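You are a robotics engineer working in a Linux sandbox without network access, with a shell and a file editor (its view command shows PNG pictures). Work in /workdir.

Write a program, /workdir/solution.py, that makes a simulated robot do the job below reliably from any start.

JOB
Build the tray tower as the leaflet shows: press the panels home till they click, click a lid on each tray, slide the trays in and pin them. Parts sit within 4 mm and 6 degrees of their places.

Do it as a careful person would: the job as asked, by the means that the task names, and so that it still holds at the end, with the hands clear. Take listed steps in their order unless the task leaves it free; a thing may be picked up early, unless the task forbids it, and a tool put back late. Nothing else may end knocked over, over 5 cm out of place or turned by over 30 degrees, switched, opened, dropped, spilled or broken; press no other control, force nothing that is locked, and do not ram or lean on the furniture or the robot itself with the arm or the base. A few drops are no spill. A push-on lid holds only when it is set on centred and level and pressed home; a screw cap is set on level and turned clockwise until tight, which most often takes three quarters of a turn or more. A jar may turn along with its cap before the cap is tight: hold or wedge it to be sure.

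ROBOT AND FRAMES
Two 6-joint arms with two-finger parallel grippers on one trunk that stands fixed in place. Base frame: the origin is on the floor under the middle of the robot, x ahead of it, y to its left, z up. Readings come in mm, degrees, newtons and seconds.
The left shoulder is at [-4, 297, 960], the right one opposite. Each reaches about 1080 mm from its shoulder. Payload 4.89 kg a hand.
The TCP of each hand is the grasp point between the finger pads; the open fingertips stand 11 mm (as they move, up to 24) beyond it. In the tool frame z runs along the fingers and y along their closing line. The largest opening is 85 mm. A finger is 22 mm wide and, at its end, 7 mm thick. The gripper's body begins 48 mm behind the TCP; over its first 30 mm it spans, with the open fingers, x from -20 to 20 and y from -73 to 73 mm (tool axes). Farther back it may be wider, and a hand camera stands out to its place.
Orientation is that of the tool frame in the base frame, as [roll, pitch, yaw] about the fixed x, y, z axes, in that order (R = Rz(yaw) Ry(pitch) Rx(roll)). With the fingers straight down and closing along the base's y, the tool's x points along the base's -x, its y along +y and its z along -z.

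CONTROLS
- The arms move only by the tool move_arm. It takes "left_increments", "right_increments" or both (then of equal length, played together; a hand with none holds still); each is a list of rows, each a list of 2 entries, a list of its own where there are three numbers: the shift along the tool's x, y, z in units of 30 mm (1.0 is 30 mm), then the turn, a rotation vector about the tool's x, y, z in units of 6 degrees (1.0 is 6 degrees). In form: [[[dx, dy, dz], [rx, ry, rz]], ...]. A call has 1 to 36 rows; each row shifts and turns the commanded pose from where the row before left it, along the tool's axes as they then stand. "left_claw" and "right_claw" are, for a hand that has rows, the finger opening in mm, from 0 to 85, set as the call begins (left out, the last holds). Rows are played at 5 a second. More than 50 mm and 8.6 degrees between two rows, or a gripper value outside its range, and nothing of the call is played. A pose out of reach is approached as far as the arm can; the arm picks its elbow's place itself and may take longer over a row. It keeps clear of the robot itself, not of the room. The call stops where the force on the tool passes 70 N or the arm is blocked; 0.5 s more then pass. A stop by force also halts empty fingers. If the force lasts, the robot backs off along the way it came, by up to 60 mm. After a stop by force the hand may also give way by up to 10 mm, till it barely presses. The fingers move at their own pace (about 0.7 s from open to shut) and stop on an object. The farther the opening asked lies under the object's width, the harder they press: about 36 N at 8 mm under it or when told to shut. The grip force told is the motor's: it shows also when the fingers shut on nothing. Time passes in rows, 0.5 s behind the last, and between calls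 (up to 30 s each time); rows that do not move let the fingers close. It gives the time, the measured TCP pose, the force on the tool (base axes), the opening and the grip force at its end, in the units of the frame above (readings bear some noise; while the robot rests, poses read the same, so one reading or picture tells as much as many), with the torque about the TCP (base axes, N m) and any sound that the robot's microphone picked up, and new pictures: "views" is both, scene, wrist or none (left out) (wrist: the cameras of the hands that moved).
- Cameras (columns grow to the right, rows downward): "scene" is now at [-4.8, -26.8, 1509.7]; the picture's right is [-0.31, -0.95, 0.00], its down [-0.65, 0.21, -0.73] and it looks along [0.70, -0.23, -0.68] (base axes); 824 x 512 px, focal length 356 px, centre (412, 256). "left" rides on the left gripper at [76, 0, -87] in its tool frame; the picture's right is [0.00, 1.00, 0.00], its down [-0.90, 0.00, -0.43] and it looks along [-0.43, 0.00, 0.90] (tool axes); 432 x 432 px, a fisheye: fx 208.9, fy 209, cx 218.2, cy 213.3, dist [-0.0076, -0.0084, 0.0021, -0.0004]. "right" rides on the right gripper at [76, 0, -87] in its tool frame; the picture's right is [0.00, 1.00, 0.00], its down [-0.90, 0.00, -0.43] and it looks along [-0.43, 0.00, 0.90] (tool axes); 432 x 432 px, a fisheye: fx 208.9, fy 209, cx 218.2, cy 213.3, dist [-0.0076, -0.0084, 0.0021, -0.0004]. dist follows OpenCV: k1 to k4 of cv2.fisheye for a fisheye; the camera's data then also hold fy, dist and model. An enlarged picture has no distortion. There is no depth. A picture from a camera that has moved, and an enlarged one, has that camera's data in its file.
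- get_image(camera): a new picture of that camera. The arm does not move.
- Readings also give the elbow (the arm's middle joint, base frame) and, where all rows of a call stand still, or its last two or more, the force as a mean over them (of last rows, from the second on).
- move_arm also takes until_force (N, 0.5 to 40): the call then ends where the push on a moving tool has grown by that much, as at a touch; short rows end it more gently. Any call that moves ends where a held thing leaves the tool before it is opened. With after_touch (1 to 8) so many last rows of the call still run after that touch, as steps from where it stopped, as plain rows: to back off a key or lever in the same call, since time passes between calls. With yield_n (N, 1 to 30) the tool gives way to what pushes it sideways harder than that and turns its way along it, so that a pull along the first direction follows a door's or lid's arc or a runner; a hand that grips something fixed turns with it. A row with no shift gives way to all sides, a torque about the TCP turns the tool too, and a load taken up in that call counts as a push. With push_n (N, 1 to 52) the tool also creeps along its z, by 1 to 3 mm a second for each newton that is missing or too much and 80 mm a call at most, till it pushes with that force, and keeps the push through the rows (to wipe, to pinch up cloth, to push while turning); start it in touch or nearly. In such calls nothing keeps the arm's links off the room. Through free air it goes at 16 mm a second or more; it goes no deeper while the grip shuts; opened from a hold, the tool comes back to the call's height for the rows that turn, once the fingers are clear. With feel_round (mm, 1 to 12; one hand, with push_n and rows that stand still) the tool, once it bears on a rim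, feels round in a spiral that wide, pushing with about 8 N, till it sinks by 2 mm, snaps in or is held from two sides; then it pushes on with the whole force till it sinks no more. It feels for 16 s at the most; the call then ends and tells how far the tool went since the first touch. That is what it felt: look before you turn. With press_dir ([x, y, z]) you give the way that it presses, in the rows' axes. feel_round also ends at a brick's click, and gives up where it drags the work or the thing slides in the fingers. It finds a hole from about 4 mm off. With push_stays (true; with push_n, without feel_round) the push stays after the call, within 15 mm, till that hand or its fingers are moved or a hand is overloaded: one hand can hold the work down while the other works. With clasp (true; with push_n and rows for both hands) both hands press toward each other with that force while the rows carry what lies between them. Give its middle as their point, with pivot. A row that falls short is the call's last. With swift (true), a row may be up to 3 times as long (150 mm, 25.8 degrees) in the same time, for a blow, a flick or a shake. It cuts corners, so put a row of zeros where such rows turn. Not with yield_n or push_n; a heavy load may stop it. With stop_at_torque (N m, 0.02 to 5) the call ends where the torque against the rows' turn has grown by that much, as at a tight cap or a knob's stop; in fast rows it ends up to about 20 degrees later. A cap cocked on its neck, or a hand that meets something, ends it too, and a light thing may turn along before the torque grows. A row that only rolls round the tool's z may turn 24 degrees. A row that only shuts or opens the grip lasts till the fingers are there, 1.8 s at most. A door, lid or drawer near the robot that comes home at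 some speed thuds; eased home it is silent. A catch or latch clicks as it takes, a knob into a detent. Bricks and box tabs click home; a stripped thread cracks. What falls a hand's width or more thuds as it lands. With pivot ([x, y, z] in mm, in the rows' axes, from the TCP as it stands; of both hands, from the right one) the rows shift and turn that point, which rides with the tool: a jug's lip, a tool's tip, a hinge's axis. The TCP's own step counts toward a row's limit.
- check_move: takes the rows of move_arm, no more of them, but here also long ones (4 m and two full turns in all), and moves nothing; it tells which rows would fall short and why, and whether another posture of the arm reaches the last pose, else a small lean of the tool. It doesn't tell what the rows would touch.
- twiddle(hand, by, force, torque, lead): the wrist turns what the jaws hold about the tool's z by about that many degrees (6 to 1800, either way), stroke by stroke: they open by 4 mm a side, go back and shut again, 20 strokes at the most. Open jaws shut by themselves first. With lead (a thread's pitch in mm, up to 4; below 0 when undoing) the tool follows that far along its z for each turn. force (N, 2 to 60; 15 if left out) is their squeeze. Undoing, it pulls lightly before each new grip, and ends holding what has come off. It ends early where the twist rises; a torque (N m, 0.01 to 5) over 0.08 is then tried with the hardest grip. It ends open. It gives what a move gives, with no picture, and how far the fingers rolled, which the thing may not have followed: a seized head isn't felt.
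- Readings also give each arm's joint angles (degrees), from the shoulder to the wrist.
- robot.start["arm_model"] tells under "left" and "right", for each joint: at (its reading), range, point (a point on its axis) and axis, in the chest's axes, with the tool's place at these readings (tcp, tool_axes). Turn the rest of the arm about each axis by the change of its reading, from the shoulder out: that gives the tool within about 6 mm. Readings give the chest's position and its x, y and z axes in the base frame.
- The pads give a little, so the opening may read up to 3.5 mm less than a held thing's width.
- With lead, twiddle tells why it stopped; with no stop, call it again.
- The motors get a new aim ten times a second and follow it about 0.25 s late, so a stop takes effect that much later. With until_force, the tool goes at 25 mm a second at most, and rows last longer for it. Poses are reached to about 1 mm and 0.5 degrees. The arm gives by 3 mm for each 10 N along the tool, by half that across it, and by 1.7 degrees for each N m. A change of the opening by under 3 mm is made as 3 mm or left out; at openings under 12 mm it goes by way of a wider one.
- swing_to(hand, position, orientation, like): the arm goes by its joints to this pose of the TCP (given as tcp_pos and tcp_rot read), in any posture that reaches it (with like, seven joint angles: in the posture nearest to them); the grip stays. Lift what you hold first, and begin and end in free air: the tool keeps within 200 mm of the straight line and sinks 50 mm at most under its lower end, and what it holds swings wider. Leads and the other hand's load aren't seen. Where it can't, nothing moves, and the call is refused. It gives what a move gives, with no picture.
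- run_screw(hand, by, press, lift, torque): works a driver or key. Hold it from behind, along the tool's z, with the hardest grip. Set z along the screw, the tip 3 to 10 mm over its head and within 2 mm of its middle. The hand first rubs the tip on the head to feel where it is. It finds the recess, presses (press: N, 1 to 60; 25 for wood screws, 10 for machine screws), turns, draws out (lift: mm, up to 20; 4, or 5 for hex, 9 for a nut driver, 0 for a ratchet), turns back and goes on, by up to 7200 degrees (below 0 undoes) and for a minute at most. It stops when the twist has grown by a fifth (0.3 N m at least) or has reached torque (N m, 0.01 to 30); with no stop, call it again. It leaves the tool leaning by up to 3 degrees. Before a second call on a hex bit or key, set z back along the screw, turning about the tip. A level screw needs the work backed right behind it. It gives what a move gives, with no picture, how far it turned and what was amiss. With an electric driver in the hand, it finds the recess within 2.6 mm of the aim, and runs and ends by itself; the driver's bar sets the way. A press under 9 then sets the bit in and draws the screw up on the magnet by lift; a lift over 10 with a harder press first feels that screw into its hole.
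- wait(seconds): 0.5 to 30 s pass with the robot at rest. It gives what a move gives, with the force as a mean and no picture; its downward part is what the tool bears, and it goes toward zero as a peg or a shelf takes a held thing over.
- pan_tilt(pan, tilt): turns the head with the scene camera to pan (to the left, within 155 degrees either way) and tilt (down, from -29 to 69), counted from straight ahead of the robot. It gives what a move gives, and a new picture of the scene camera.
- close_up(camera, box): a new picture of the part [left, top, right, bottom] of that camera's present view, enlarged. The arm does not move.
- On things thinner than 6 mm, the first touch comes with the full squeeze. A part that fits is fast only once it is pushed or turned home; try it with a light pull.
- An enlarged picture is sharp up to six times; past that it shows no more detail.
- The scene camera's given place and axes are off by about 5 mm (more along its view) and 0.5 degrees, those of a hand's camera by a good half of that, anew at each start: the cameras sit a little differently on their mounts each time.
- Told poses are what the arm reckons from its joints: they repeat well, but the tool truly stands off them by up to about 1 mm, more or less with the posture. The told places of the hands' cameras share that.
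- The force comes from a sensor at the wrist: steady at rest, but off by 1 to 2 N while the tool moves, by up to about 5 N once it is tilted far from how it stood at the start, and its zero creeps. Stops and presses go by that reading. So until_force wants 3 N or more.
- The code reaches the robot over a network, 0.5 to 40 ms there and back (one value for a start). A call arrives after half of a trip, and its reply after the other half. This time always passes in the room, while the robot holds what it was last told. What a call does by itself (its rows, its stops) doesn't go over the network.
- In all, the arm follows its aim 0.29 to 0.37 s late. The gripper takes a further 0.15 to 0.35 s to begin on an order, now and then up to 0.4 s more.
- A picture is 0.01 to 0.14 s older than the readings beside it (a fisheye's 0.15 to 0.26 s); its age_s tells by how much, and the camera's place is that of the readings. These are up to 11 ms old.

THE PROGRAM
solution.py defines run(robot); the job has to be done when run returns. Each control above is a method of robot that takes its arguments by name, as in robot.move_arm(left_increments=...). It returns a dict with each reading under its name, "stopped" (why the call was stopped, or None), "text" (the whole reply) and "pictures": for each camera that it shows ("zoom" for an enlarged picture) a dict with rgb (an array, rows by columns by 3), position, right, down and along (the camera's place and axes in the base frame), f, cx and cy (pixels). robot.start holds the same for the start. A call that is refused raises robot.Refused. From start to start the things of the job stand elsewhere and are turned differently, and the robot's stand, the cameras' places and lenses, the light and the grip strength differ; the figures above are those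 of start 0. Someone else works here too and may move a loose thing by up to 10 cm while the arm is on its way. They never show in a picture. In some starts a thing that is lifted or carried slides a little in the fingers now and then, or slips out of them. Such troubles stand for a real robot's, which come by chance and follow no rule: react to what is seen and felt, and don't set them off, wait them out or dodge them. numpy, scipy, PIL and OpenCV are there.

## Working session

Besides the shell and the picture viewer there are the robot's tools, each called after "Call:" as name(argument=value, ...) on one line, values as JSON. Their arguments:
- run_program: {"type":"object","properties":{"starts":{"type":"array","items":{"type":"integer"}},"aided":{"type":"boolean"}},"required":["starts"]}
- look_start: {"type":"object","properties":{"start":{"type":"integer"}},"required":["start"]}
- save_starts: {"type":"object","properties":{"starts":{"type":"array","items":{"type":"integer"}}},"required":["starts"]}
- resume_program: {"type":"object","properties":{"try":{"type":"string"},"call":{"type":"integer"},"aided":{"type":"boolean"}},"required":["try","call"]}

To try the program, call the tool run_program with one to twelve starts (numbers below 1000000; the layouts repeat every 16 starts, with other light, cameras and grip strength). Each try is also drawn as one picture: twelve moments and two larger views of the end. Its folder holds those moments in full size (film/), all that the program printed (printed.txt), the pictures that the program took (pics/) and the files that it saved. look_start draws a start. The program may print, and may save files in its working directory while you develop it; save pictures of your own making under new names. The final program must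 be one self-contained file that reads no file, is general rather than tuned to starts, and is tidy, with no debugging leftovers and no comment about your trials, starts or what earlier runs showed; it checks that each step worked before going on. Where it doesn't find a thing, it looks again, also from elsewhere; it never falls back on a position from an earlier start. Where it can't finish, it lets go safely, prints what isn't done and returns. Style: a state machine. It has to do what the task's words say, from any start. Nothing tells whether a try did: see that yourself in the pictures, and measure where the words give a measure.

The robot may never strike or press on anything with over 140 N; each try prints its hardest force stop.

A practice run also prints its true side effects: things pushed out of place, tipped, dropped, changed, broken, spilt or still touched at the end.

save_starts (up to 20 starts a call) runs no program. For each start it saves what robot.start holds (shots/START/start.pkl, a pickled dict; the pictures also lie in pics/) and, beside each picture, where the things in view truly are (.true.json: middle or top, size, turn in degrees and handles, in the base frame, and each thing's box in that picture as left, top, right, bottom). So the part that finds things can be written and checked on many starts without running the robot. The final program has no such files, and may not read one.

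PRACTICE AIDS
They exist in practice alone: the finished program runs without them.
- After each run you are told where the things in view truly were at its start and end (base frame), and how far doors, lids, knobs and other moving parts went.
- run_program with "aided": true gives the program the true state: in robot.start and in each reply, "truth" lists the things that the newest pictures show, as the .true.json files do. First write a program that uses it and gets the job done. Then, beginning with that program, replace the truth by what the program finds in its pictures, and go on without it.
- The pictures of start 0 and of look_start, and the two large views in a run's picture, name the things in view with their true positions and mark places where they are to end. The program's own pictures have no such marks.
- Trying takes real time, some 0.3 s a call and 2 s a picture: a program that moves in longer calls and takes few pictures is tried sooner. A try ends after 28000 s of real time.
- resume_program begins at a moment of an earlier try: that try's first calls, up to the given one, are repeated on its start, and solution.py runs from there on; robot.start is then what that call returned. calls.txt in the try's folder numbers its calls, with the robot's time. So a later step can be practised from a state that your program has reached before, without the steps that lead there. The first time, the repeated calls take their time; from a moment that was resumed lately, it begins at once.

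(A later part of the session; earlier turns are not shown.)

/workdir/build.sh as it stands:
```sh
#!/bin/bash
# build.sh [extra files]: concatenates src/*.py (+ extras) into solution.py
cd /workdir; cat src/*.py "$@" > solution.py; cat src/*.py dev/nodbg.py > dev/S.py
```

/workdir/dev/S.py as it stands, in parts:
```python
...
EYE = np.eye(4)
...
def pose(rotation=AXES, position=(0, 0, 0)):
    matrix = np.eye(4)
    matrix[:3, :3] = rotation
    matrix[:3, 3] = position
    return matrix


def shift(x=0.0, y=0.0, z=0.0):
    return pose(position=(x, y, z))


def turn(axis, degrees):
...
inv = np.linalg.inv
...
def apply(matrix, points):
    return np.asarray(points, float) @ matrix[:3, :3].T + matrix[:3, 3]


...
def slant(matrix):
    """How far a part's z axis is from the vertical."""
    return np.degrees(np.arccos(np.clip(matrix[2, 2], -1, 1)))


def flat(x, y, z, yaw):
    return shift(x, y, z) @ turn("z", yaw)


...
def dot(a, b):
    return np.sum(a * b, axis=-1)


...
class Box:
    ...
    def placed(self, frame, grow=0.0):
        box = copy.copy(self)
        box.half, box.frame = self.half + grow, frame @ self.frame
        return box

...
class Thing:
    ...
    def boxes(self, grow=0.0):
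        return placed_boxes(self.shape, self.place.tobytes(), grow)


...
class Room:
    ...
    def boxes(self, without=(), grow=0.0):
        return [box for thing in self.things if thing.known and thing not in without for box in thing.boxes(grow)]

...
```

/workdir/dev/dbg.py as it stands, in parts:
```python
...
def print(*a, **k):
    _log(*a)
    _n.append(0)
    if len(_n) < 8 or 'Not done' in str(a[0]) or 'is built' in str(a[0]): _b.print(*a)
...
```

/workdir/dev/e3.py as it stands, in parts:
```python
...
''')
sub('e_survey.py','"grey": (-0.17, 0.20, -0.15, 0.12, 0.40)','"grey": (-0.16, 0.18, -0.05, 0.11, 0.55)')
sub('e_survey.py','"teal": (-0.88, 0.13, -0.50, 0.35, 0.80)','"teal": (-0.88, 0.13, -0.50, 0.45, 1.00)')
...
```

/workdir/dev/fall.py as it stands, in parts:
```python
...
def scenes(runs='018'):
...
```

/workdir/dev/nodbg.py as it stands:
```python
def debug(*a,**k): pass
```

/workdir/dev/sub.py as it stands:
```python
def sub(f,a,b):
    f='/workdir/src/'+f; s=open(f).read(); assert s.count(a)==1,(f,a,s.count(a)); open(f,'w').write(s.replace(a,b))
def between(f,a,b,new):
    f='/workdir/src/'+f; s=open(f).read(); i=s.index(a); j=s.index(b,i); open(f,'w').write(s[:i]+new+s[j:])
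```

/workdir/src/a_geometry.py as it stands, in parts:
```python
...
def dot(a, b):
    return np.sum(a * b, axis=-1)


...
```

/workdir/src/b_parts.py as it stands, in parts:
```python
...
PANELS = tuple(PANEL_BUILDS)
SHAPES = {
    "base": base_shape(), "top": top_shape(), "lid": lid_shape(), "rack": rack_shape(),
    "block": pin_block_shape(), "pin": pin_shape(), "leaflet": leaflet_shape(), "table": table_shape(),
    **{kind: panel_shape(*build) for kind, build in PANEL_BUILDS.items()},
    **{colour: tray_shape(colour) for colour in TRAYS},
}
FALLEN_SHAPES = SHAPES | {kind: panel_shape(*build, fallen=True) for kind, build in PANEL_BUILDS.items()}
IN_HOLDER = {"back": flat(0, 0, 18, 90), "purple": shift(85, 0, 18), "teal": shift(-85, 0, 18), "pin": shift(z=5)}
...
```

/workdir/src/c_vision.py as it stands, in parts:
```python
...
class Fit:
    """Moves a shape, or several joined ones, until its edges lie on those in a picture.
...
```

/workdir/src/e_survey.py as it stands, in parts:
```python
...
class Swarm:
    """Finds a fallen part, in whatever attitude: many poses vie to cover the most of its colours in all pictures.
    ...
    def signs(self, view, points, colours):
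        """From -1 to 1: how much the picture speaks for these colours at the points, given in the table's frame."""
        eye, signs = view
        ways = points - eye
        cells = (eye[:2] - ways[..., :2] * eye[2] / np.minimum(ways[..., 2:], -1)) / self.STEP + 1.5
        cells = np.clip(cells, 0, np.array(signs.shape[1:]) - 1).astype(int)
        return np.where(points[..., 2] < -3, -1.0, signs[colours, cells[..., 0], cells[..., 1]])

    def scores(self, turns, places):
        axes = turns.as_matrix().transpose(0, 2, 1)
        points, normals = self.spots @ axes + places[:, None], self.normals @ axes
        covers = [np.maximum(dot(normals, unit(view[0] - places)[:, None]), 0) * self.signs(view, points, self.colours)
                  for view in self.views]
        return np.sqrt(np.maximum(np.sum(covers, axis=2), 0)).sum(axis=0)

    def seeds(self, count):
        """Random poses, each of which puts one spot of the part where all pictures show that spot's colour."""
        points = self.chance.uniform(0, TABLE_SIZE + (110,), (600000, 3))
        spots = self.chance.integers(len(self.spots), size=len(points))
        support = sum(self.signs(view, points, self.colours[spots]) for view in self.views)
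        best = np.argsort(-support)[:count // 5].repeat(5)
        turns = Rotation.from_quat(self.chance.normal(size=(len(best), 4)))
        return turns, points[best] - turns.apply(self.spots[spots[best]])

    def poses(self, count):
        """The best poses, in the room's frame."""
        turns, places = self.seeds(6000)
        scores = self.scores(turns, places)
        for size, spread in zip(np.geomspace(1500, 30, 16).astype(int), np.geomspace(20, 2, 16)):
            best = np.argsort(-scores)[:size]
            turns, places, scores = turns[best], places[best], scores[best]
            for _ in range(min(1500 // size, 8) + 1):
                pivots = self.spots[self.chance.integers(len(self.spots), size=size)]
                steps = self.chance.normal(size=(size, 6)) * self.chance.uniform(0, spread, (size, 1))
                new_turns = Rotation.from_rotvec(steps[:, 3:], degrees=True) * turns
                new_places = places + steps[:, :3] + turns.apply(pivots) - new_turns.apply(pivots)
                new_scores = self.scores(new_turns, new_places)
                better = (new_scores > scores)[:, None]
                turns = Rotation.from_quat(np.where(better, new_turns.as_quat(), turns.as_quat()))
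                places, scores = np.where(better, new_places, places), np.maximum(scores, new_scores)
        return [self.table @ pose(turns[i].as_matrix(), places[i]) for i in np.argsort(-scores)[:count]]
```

View /workdir/m0.png

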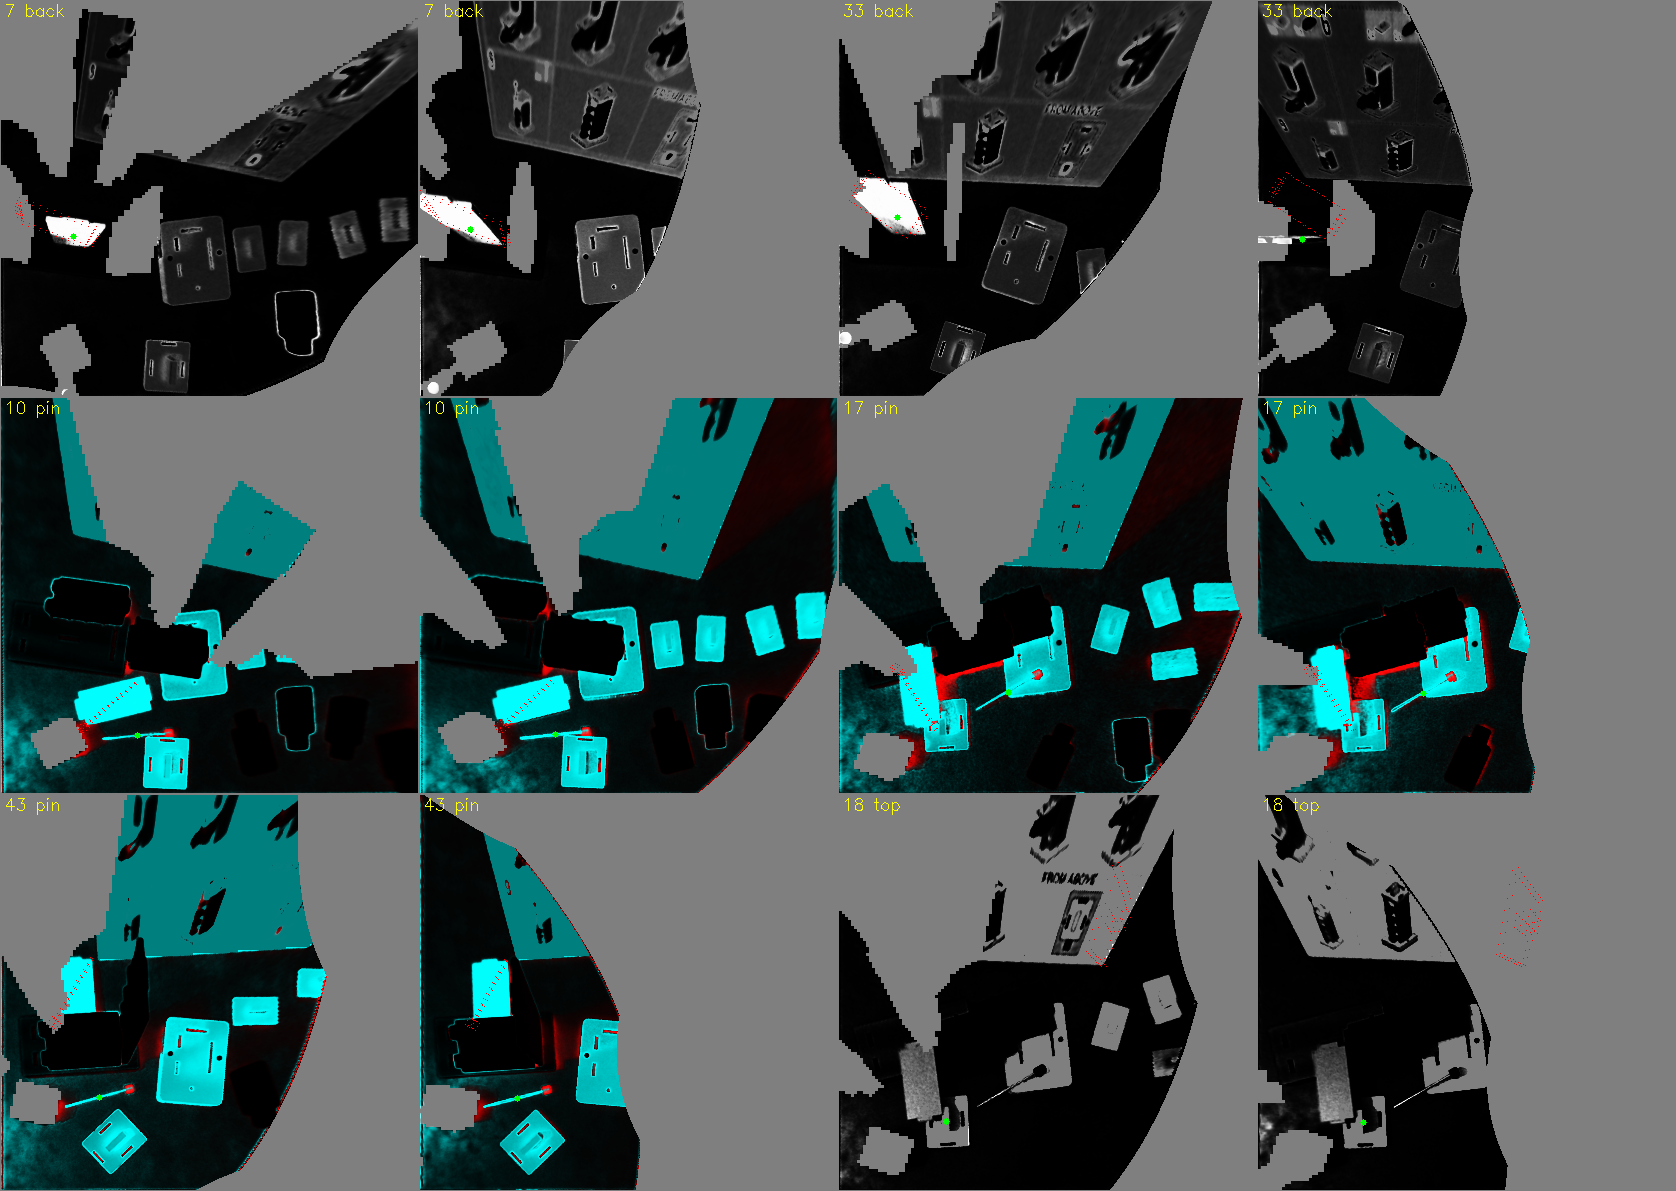

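```bash
cd /workdir/dev; cat > e4.py <<'E'
from sub import *
between('e_survey.py','''        covers = [np.maximum(dot(normals''','''    def seeds(''','''        total = 0
        for view in self.views:
            to_eye = (view[0] - places)[:, None]
            sizes = np.maximum(dot(normals, to_eye), 0) / np.linalg.norm(to_eye, axis=-1) ** 3
            cover = dot(sizes, self.signs(view, points, self.colours))
            total += np.sign(cover) * np.sqrt(np.abs(cover))
        return total

''')
between('e_survey.py','''        return [self.table @ pose(turns[i]''','''
''','''        found = []
        for i in np.argsort(-scores):
            place = self.table @ pose(turns[i].as_matrix(), places[i])
            spots = apply(place, self.spots)
            if all(cdist(spots, apply(other, self.spots)).min(axis=1).max() > 15 for other in found):
                found.append(place)
        return found[:count]''')
sub('e_survey.py','np.geomspace(1500, 30, 16).astype(int), np.geomspace(20, 2, 16)','np.geomspace(2000, 40, 24).astype(int), np.geomspace(20, 2, 24)')
sub('e_survey.py','min(1500 // size, 8) + 1','min(2000 // size, 10) + 1')
sub('e_survey.py','self.seeds(6000)','self.seeds(10000)')
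E
python3 e4.py; cd ..; ./build.sh dev/dbg.py; cd dev; cat > sw.py <<'E'
from fall import *
from multiprocessing import Pool
SC=list(scenes())
def setup(s):
    kind=s['kind']; mem=[(FALLEN_SHAPES[kind],EYE)]
    bx={k:[b.placed(P,3) for b in SHAPES[k.split()[0]].boxes] for k,P in s['things'].items()}
    pale=kind in('back','pin','top','lid')
    alike=[b for k in bx for b in bx[k] if k=='leaflet' or (kind in('top','lid','pin') and k.split()[0] in('base','top','lid','back'))]
    if kind in('pin','top','lid') and 'back' not in bx:   # dev only: the back that lies about
        for t in s['pics'][0].fits[0]['truth']:
            if t['name']=='tower back': alike.append(Box((-40,40),(-80,80),(-5,5),flat(*t['centre'],t['yaw'])))
    tall=[b for k in bx for b in bx[k] if k in PANELS+('pin','block')]
    return mem,alike,tall,[b.placed(P,0) for k,P in s['things'].items() for b in SHAPES[k.split()[0]].boxes]
def flips(shape):
    box=shape.boxes[0]; c=box.frame
    return [c@t@inv(c) for t in (EYE,turn('x',180),turn('y',180),turn('z',180))]
def job(i):
    s=SC[i]; mem,alike,tall,bl=setup(s); t0=time.time()
    S_=Swarm(mem,s['pics'],s['table'],alike,tall); t1=time.time(); P=S_.poses(4); w=SHAPES[s['kind']].wire; mid=(w.min(0)+w.max(0))/2
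    if s['kind'] in IN_HOLDER: P.append(s['things']['block' if s['kind']=='pin' else 'rack']@IN_HOLDER[s['kind']])
    e=[np.linalg.norm(apply(p,mid)-s['t']['centre']) for p in P]; t2=time.time()
    F=[Fit(mem,p@f,s['pics'][0],(6,6,6,6,6,6),bl,frame=p@f@shift(*mid),more_pictures=s['pics'][1:]) for p in P for f in flips(mem[0][0])[:1 if s['kind']=='pin' else 4]]
    sc=[f.count*(f.agreement-.5) for f in F]; o=np.argsort(sc)[::-1]; f=F[o[0]]
    return i,'%s %s %s tilt %d: %.0f  swarm err %s | fit err %s tilt %.0f a %.2f n %d #%d next %s t %.1f %.1f %.1f'%(s['run'][-2:],s['n'],s['kind'],s['t']['tilt'],slant(P[0]),np.round(e),(apply(f.place,mid)-s['t']['centre']).round(1),slant(f.place),f.agreement,f.count,o[0],np.round([sc[k] for k in o[:3]]),t1-t0,t2-t1,time.time()-t2),[f.place]+P
if __name__=='__main__':
    with Pool(2) as P: R=P.map(job,range(len(SC)))
    pickle.dump(R,open('sw.pkl','wb'))
    for i,l,_ in sorted(R,key=lambda r:SC[r[0]]['kind']): print(i,l)
E
OMP_NUM_THREADS=1 python3 sw.py
```

```text
0 16 10 back tilt 90: 142  swarm err [ 53.  64.  45.  41. 154.] | fit err [10.6 -3.  25.4] tilt 66 a 0.52 n 356 #13 next [  7.   7. -19.] t 0.4 1.8 1.1
7 17 9 back tilt 0: 156  swarm err [73. 41. 46. 23.  0.] | fit err [ 0.5 -0.5 -1.8] tilt 0 a 0.82 n 288 #19 next [92. 92. 72.] t 0.4 1.8 1.2
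14 18 9 back tilt 89: 126  swarm err [24. 16. 51. 20. 99.] | fit err [-6.9 -5.1  2.5] tilt 104 a 0.49 n 337 #4 next [ -2.  -6. -12.] t 0.4 1.7 1.0
21 20 9 back tilt 0: 163  swarm err [77. 63. 51. 72.  1.] | fit err [-1.1 -0.2 -2.4] tilt 180 a 0.75 n 268 #18 next [68. 68. 64.] t 0.4 1.9 1.0
26 21 10 back tilt 0: 143  swarm err [96. 89. 81. 78.  1.] | fit err [ 0.5  0.7 -2.9] tilt 1 a 0.57 n 224 #16 next [16. 10. -5.] t 0.4 1.7 1.1
33 22 9 back tilt 7: 169  swarm err [99. 87. 91. 83.  8.] | fit err [ 2.2 -0.1 -0.2] tilt 5 a 0.57 n 282 #19 next [21. 21. 18.] t 0.4 1.7 1.0
40 23 10 back tilt 100: 115  swarm err [ 17.   5.   9.  10. 104.] | fit err [ 2.5  0.4 -1.7] tilt 102 a 0.85 n 293 #11 next [102. 102. 102.] t 0.4 1.8 1.1
47 24 10 back tilt 98: 137  swarm err [ 81. 103.  86. 108. 125.] | fit err [108.6  22.4  73.9] tilt 173 a 0.21 n 210 #18 next [-61. -61. -71.] t 0.4 1.7 1.0
5 16 25 lid tilt 0: 6  swarm err [ 2. 10. 13.  8.] | fit err [ 0.2  0.2 -0.8] tilt 1 a 0.99 n 222 #8 next [109. 109. 109.] t 0.4 1.1 0.5
12 17 24 lid tilt 0: 8  swarm err [ 3.  9. 12. 19.] | fit err [-0.9 -0.9  0.1] tilt 1 a 0.99 n 228 #3 next [111. 111. 111.] t 0.4 1.1 0.5
19 18 24 lid tilt 0: 4  swarm err [2. 8. 8.] | fit err [-0.  -0.2 -1.1] tilt 1 a 1.00 n 228 #11 next [114. 114. 114.] t 0.4 1.0 0.3
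31 21 29 lid tilt 0: 7  swarm err [ 2.  4. 15.  4.] | fit err [ 0.   1.2 -0.2] tilt 1 a 1.00 n 210 #15 next [105. 105. 103.] t 0.4 1.1 0.6
38 22 24 lid tilt 4: 6  swarm err [6. 4. 3. 6.] | fit err [-0.  -0.5 -1. ] tilt 4 a 0.99 n 228 #15 next [111. 111. 111.] t 0.4 1.1 0.6
45 23 25 lid tilt 0: 14  swarm err [3. 7.] | fit err [ 0.3  0.1 -0.5] tilt 1 a 1.00 n 207 #0 next [104. 104. 103.] t 0.3 1.0 0.2
51 24 22 lid tilt 0: 5  swarm err [ 7. 11.  4.  5.] | fit err [-0.2  0.1 -0.1] tilt 1 a 0.99 n 228 #3 next [112. 112. 111.] t 0.4 1.1 0.5
3 16 19 pin tilt 2: 155  swarm err [ 79. 194. 198. 224.   2.] | fit err [ 1.  -0.3 -0.6] tilt 2 a 0.99 n 134 #4 next [ 65.  30. -23.] t 0.4 1.9 0.1
10 17 18 pin tilt 87: 85  swarm err [258. 260. 267. 254. 156.] | fit err [-225.3  136.9    5.9] tilt 80 a 0.62 n 151 #1 next [18. 13.  8.] t 0.4 1.9 0.1
17 18 18 pin tilt 84: 162  swarm err [153. 143. 170. 179. 260.] | fit err [ 27.9 170.   48.2] tilt 139 a 0.44 n 97 #2 next [ -6. -15. -18.] t 0.4 1.8 0.1
24 20 18 pin tilt 105: 107  swarm err [24. 32. 33. 21. 94.] | fit err [-5.6 17.9 14. ] tilt 109 a 0.87 n 116 #0 next [43. 37. 28.] t 0.4 1.7 0.2
29 21 23 pin tilt 0: 94  swarm err [186. 365. 163. 161.   1.] | fit err [-0.4 -0.4 -0.7] tilt 0 a 0.98 n 128 #4 next [ 62.  30. -30.] t 0.4 1.8 0.2
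36 22 18 pin tilt 110: 156  swarm err [116. 104. 102. 126.  88.] | fit err [  0.5 -58.8 101.4] tilt 161 a 0.51 n 162 #0 next [ 1. -3. -4.] t 0.4 1.9 0.2
43 23 19 pin tilt 87: 95  swarm err [ 17.  24.  69. 144. 133.] | fit err [-19.4  69.5   1.6] tilt 94 a 0.75 n 91 #2 next [22.  6.  1.] t 0.4 1.6 0.1
49 24 16 pin tilt 87: 94  swarm err [  3.  17. 185. 223. 111.] | fit err [-0.6  0.6 -0.6] tilt 87 a 0.91 n 200 #0 next [81. 31.  1.] t 0.5 1.8 0.1
1 16 13 purple tilt 90: 162  swarm err [105.  86.  72.  71. 186.] | fit err [-18.   13.   61.9] tilt 159 a 0.32 n 380 #11 next [-67. -71. -78.] t 0.4 1.5 1.9
8 17 12 purple tilt 90: 133  swarm err [ 62.  60.  63.  49. 126.] | fit err [ -9.1 -16.9  56.2] tilt 127 a 0.29 n 417 #11 next [-88. -91. -95.] t 0.4 1.5 1.8
15 18 12 purple tilt 90: 134  swarm err [ 57.  53.  53.  42. 118.] | fit err [  3.2 -25.3  30.4] tilt 133 a 0.51 n 417 #15 next [  3. -59. -65.] t 0.4 1.6 1.8
22 20 12 purple tilt 12: 164  swarm err [ 35.  19.  40.  11. 165.] | fit err [-0.8  3.8  4. ] tilt 12 a 0.40 n 415 #14 next [-42. -48. -52.] t 0.3 1.6 1.9
27 21 13 purple tilt 0: 169  swarm err [55. 44. 14. 44.  1.] | fit err [-0.2  0.4 -1.4] tilt 0 a 0.97 n 289 #9 next [136. 136.  92.] t 0.4 1.6 1.7
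34 22 12 purple tilt 12: 170  swarm err [ 14.  17.  39.  22. 179.] | fit err [ 0.1 -1.2 -1. ] tilt 11 a 0.98 n 446 #1 next [215. 154.  92.] t 0.4 1.6 1.8
41 23 13 purple tilt 0: 168  swarm err [59. 37. 21. 60.  1.] | fit err [ 0.4  0.8 -0.5] tilt 0 a 0.99 n 220 #16 next [107. 106.  85.] t 0.4 1.6 1.6
48 24 13 purple tilt 0: 168  swarm err [43. 17. 34. 24.  1.] | fit err [-0.1  0.5 -1.2] tilt 0 a 0.94 n 284 #16 next [126. 124. 124.] t 0.4 1.7 1.8
2 16 16 teal tilt 97: 153  swarm err [ 69.  56.  72.  77. 165.] | fit err [-12.5 -31.6  67.3] tilt 19 a 0.29 n 504 #13 next [-106. -106. -111.] t 0.3 1.7 1.7
9 17 15 teal tilt 90: 173  swarm err [ 88. 101.  92.  85. 151.] | fit err [-31.7 -49.2  63.3] tilt 162 a 0.62 n 436 #8 next [ 54. -30. -34.] t 0.3 1.7 1.7
16 18 15 teal tilt 87: 136  swarm err [ 79.  71.  87. 102. 198.] | fit err [  0.  -47.7  72.8] tilt 136 a 0.34 n 409 #3 next [-64. -70. -85.] t 0.3 1.5 1.9
23 20 15 teal tilt 10: 145  swarm err [30. 31. 25.  5. 39.] | fit err [-1.5  2.7 -0.6] tilt 12 a 0.68 n 469 #13 next [84. 63. 47.] t 0.3 1.6 2.0
28 21 20 teal tilt 0: 136  swarm err [53. 75. 28. 49.  1.] | fit err [ 0.3 -1.1 -1.3] tilt 0 a 0.85 n 341 #16 next [120.  42.  40.] t 0.3 1.7 1.8
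35 22 15 teal tilt 14: 129  swarm err [37. 61. 43. 47. 34.] | fit err [11.  26.1 -3.1] tilt 170 a 0.37 n 245 #18 next [-32. -43. -44.] t 0.3 1.8 1.8
42 23 16 teal tilt 90: 132  swarm err [ 53.  41.  79.  44. 104.] | fit err [  1.1 -10.   45.6] tilt 43 a 0.30 n 415 #2 next [-84. -90. -94.] t 0.3 1.5 1.9
4 16 22 top tilt 0: 167  swarm err [20. 11. 16. 18.] | fit err [ 0.  -0.5 -0.4] tilt 1 a 0.91 n 447 #14 next [184. 184. 182.] t 0.4 1.8 0.7
11 17 21 top tilt 0: 172  swarm err [14. 25. 13.  8.] | fit err [-0.1 -1.1  0.1] tilt 0 a 0.93 n 476 #1 next [206. 205. 205.] t 0.4 1.8 0.7
18 18 21 top tilt 0: 117  swarm err [614. 613. 546. 508.] | fit err [ -77.7 -496.7   69.3] tilt 117 a 0.00 n 0 #15 next [-0. -0. -0.] t 0.4 1.8 0.1
25 20 21 top tilt 0: 125  swarm err [552. 844. 878. 606.] | fit err [ 554.6 -242.5   26.7] tilt 37 a 0.00 n 0 #15 next [-0. -0. -0.] t 0.5 1.8 0.1
30 21 26 top tilt 0: 173  swarm err [19. 12.  6. 20.] | fit err [-0.2  0.4  0.1] tilt 1 a 1.00 n 511 #14 next [254. 252. 252.] t 0.4 1.8 0.7
37 22 21 top tilt 0: 171  swarm err [16.  6. 19. 11.] | fit err [-0.1 -0.9 -0.3] tilt 1 a 0.94 n 447 #1 next [194. 194. 192.] t 0.4 1.7 0.6
44 23 22 top tilt 0: 176  swarm err [19.  9. 15. 16.] | fit err [ 0.6  0.4 -0.1] tilt 1 a 0.95 n 511 #5 next [228. 228. 226.] t 0.4 1.6 0.6
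50 24 19 top tilt 0: 162  swarm err [16. 14. 13. 17.] | fit err [-0.4 -0.6  0.5] tilt 1 a 1.00 n 476 #13 next [238. 238. 238.] t 0.4 1.7 0.7
6 16 28 yellow tilt 0: 156  swarm err [10.  6.  7. 11.] | fit err [-0.2 -0.3  1.7] tilt 17 a 0.94 n 290 #6 next [127. 104. 102.] t 0.3 1.7 0.7
13 17 27 yellow tilt 0: 160  swarm err [ 9. 11. 18. 10.] | fit err [-1.2 -0.5  4.8] tilt 5 a 1.00 n 289 #14 next [144. 137. 129.] t 0.3 1.7 0.7
20 18 27 yellow tilt 0: 165  swarm err [ 5.  4.  8. 11.] | fit err [0.6 0.1 1.6] tilt 7 a 0.97 n 289 #2 next [136. 134. 126.] t 0.3 1.7 0.6
32 21 32 yellow tilt 0: 165  swarm err [ 9. 12.  2.  9.] | fit err [ 0.2  1.2 -1.2] tilt 15 a 0.93 n 293 #14 next [126. 126. 117.] t 0.3 1.8 0.6
39 22 27 yellow tilt 0: 169  swarm err [ 9. 13. 10. 12.] | fit err [-0.3 -0.5  2.1] tilt 3 a 1.00 n 291 #2 next [146. 120. 120.] t 0.3 1.6 0.6
46 23 28 yellow tilt 0: 155  swarm err [ 5.  4.  5. 10.] | fit err [0.2 0.3 1.8] tilt 9 a 0.95 n 291 #6 next [131. 130. 118.] t 0.3 1.7 0.6
52 24 25 yellow tilt 0: 172  swarm err [3. 5. 4. 6.] | fit err [0.1 0.4 0.4] tilt 4 a 0.99 n 293 #2 next [144. 144. 141.] t 0.3 1.7 0.5
```

```bash
cd /workdir/dev; cat > e5.py <<'E'
from sub import *
sub('e_survey.py','''            to_eye = (view[0] - places)[:, None]
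            sizes = np.maximum(dot(normals, to_eye), 0) / np.linalg.norm(to_eye, axis=-1) ** 3
''','''            to_eye = view[0] - points
            sizes = np.maximum(dot(normals, to_eye), 0) / dot(to_eye, to_eye) ** 1.5
''')
sub('a_geometry.py','''    return np.sum(a * b, axis=-1)
''','''    return np.einsum("...i,...i", a, b)
''')
E
python3 e5.py; cd ..; ./build.sh dev/dbg.py; cd dev; OMP_NUM_THREADS=1 python3 sw.py | grep -v -E ' (lid|top|yellow) '
```

```text
0 16 10 back tilt 90: 94  swarm err [  4.   2.   3.  10. 154.] | fit err [ 0.3  0.9 -5.3] tilt 89 a 0.87 n 335 #13 next [122. 122. 121.] t 0.4 1.7 1.0
7 17 9 back tilt 0: 4  swarm err [ 7. 19. 32. 12.  0.] | fit err [ 0.5 -0.5 -2.2] tilt 0 a 0.82 n 289 #13 next [92. 92. 92.] t 0.4 1.7 1.2
14 18 9 back tilt 89: 90  swarm err [ 2.  1. 10. 14. 99.] | fit err [-0.1  1.6 -2. ] tilt 89 a 0.87 n 346 #4 next [127. 126. 118.] t 0.4 1.8 0.8
21 20 9 back tilt 0: 135  swarm err [58. 13. 55.  4.  1.] | fit err [-1.  -0.1 -2.4] tilt 180 a 0.76 n 268 #13 next [69. 69. 68.] t 0.4 1.9 0.9
26 21 10 back tilt 0: 64  swarm err [64. 45. 37. 47.  1.] | fit err [ 0.5  0.7 -2.9] tilt 1 a 0.57 n 224 #16 next [16. 10.  3.] t 0.3 1.9 0.8
33 22 9 back tilt 7: 49  swarm err [65. 72. 38. 77.  8.] | fit err [ 2.2 -0.1 -0.2] tilt 5 a 0.57 n 282 #19 next [21. 21. 18.] t 0.3 2.0 0.9
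40 23 10 back tilt 100: 77  swarm err [  4.   3.   3.   8. 104.] | fit err [ 2.7  0.4 -2.7] tilt 102 a 0.88 n 289 #13 next [110. 110. 102.] t 0.4 1.8 0.8
47 24 10 back tilt 98: 82  swarm err [  5.   3.   4.   7. 125.] | fit err [ 0.3  1.4 -1.5] tilt 99 a 0.99 n 355 #1 next [172. 172. 170.] t 0.4 1.7 0.8
3 16 19 pin tilt 2: 88  swarm err [199. 162.  85. 224.   2.] | fit err [ 1.  -0.3 -0.6] tilt 2 a 0.99 n 134 #4 next [65. 30.  6.] t 0.4 1.8 0.2
10 17 18 pin tilt 87: 94  swarm err [265. 253. 249. 276. 156.] | fit err [-234.3  144.7   -3.9] tilt 90 a 0.71 n 147 #0 next [32. 17. -6.] t 0.4 1.8 0.1
17 18 18 pin tilt 84: 96  swarm err [171. 164. 165. 179. 260.] | fit err [ 24.5 150.6  40.7] tilt 131 a 0.40 n 113 #2 next [-11. -16. -18.] t 0.4 1.9 0.2
24 20 18 pin tilt 105: 100  swarm err [22. 35. 50. 49. 94.] | fit err [-4.3 18.   6.7] tilt 107 a 0.82 n 117 #0 next [38. 22. 13.] t 0.4 1.8 0.2
29 21 23 pin tilt 0: 89  swarm err [183. 186. 356. 189.   1.] | fit err [-0.4 -0.4 -0.7] tilt 0 a 0.98 n 128 #4 next [62.  4.  1.] t 0.4 2.0 0.2
36 22 18 pin tilt 110: 35  swarm err [145. 134.  64.  94.  88.] | fit err [ -3.6 -27.1  51.8] tilt 55 a 0.56 n 138 #2 next [ 8. -3. -7.] t 0.4 1.5 0.1
43 23 19 pin tilt 87: 76  swarm err [ 15.  17.  69. 122. 133.] | fit err [-19.4  69.5   1.6] tilt 94 a 0.75 n 91 #2 next [22.  3.  0.] t 0.4 1.7 0.1
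49 24 16 pin tilt 87: 85  swarm err [  1. 232. 225. 228. 111.] | fit err [-0.5  0.6 -0.8] tilt 87 a 0.92 n 201 #0 next [84. 22. 21.] t 0.5 1.8 0.2
1 16 13 purple tilt 90: 96  swarm err [  5.   8.   4.   5. 186.] | fit err [-0.4 -0.4 -0.7] tilt 90 a 0.97 n 553 #6 next [258. 258. 258.] t 0.4 1.6 1.5
8 17 12 purple tilt 90: 82  swarm err [  6.  10.   8.   5. 126.] | fit err [-1.  -0.6  1.2] tilt 90 a 0.89 n 585 #6 next [228. 226. 226.] t 0.4 1.6 1.6
15 18 12 purple tilt 90: 102  swarm err [ 15.   5.   5.   9. 118.] | fit err [-0.  -0.2  0. ] tilt 89 a 0.91 n 576 #6 next [237. 234. 234.] t 0.3 1.7 1.7
22 20 12 purple tilt 12: 18  swarm err [  8.  11.  11.   9. 165.] | fit err [-0.  -0.5 -1.3] tilt 11 a 0.98 n 323 #8 next [154. 152. 152.] t 0.3 1.7 1.7
27 21 13 purple tilt 0: 172  swarm err [10. 10. 20.  7.  1.] | fit err [-0.2  0.4 -1.4] tilt 0 a 0.97 n 289 #4 next [136. 136. 136.] t 0.4 1.6 1.8
34 22 12 purple tilt 12: 170  swarm err [  3.  11.  14.   4. 179.] | fit err [ 0.1 -1.1 -1.1] tilt 12 a 0.99 n 484 #13 next [235. 177. 175.] t 0.4 1.7 1.5
41 23 13 purple tilt 0: 162  swarm err [21. 23. 29. 10.  1.] | fit err [ 0.4  0.8 -0.5] tilt 0 a 0.99 n 220 #16 next [107. 106. 106.] t 0.4 1.8 1.4
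48 24 13 purple tilt 0: 166  swarm err [ 7. 10. 16.  7.  1.] | fit err [-0.1  0.5 -1.2] tilt 0 a 0.94 n 284 #16 next [126. 126. 126.] t 0.4 1.7 1.7
2 16 16 teal tilt 97: 91  swarm err [  7.  10.  18.   6. 165.] | fit err [ 0.1 -0.6 -1.2] tilt 97 a 0.95 n 429 #11 next [194. 192. 190.] t 0.3 1.7 1.8
9 17 15 teal tilt 90: 90  swarm err [  5.  12.   5.  19. 151.] | fit err [-0.6 -0.5 -0.4] tilt 89 a 0.92 n 428 #6 next [181. 181. 180.] t 0.4 1.8 1.8
16 18 15 teal tilt 87: 86  swarm err [ 10.   3.   3.  20. 198.] | fit err [ 0.8  0.9 -0.1] tilt 86 a 0.95 n 448 #15 next [200. 198. 192.] t 0.3 1.6 1.7
23 20 15 teal tilt 10: 137  swarm err [29. 51. 32. 37. 39.] | fit err [ 0.4 -3.9 31.2] tilt 13 a 0.48 n 455 #13 next [ -7.  -9. -15.] t 0.3 1.6 1.7
28 21 20 teal tilt 0: 164  swarm err [12.  4.  6. 18.  1.] | fit err [ 0.4 -1.1 -1.5] tilt 0 a 0.86 n 341 #6 next [124. 120. 119.] t 0.3 1.6 1.9
35 22 15 teal tilt 14: 59  swarm err [60. 41. 40. 34. 34.] | fit err [ 24.9  42.2 -20. ] tilt 113 a 0.43 n 284 #2 next [-21. -32. -32.] t 0.3 1.8 1.7
42 23 16 teal tilt 90: 108  swarm err [ 18.  16.  14.  21. 104.] | fit err [-0.1  3.   0.4] tilt 85 a 0.68 n 427 #14 next [77. 17. 16.] t 0.3 1.8 1.7
```

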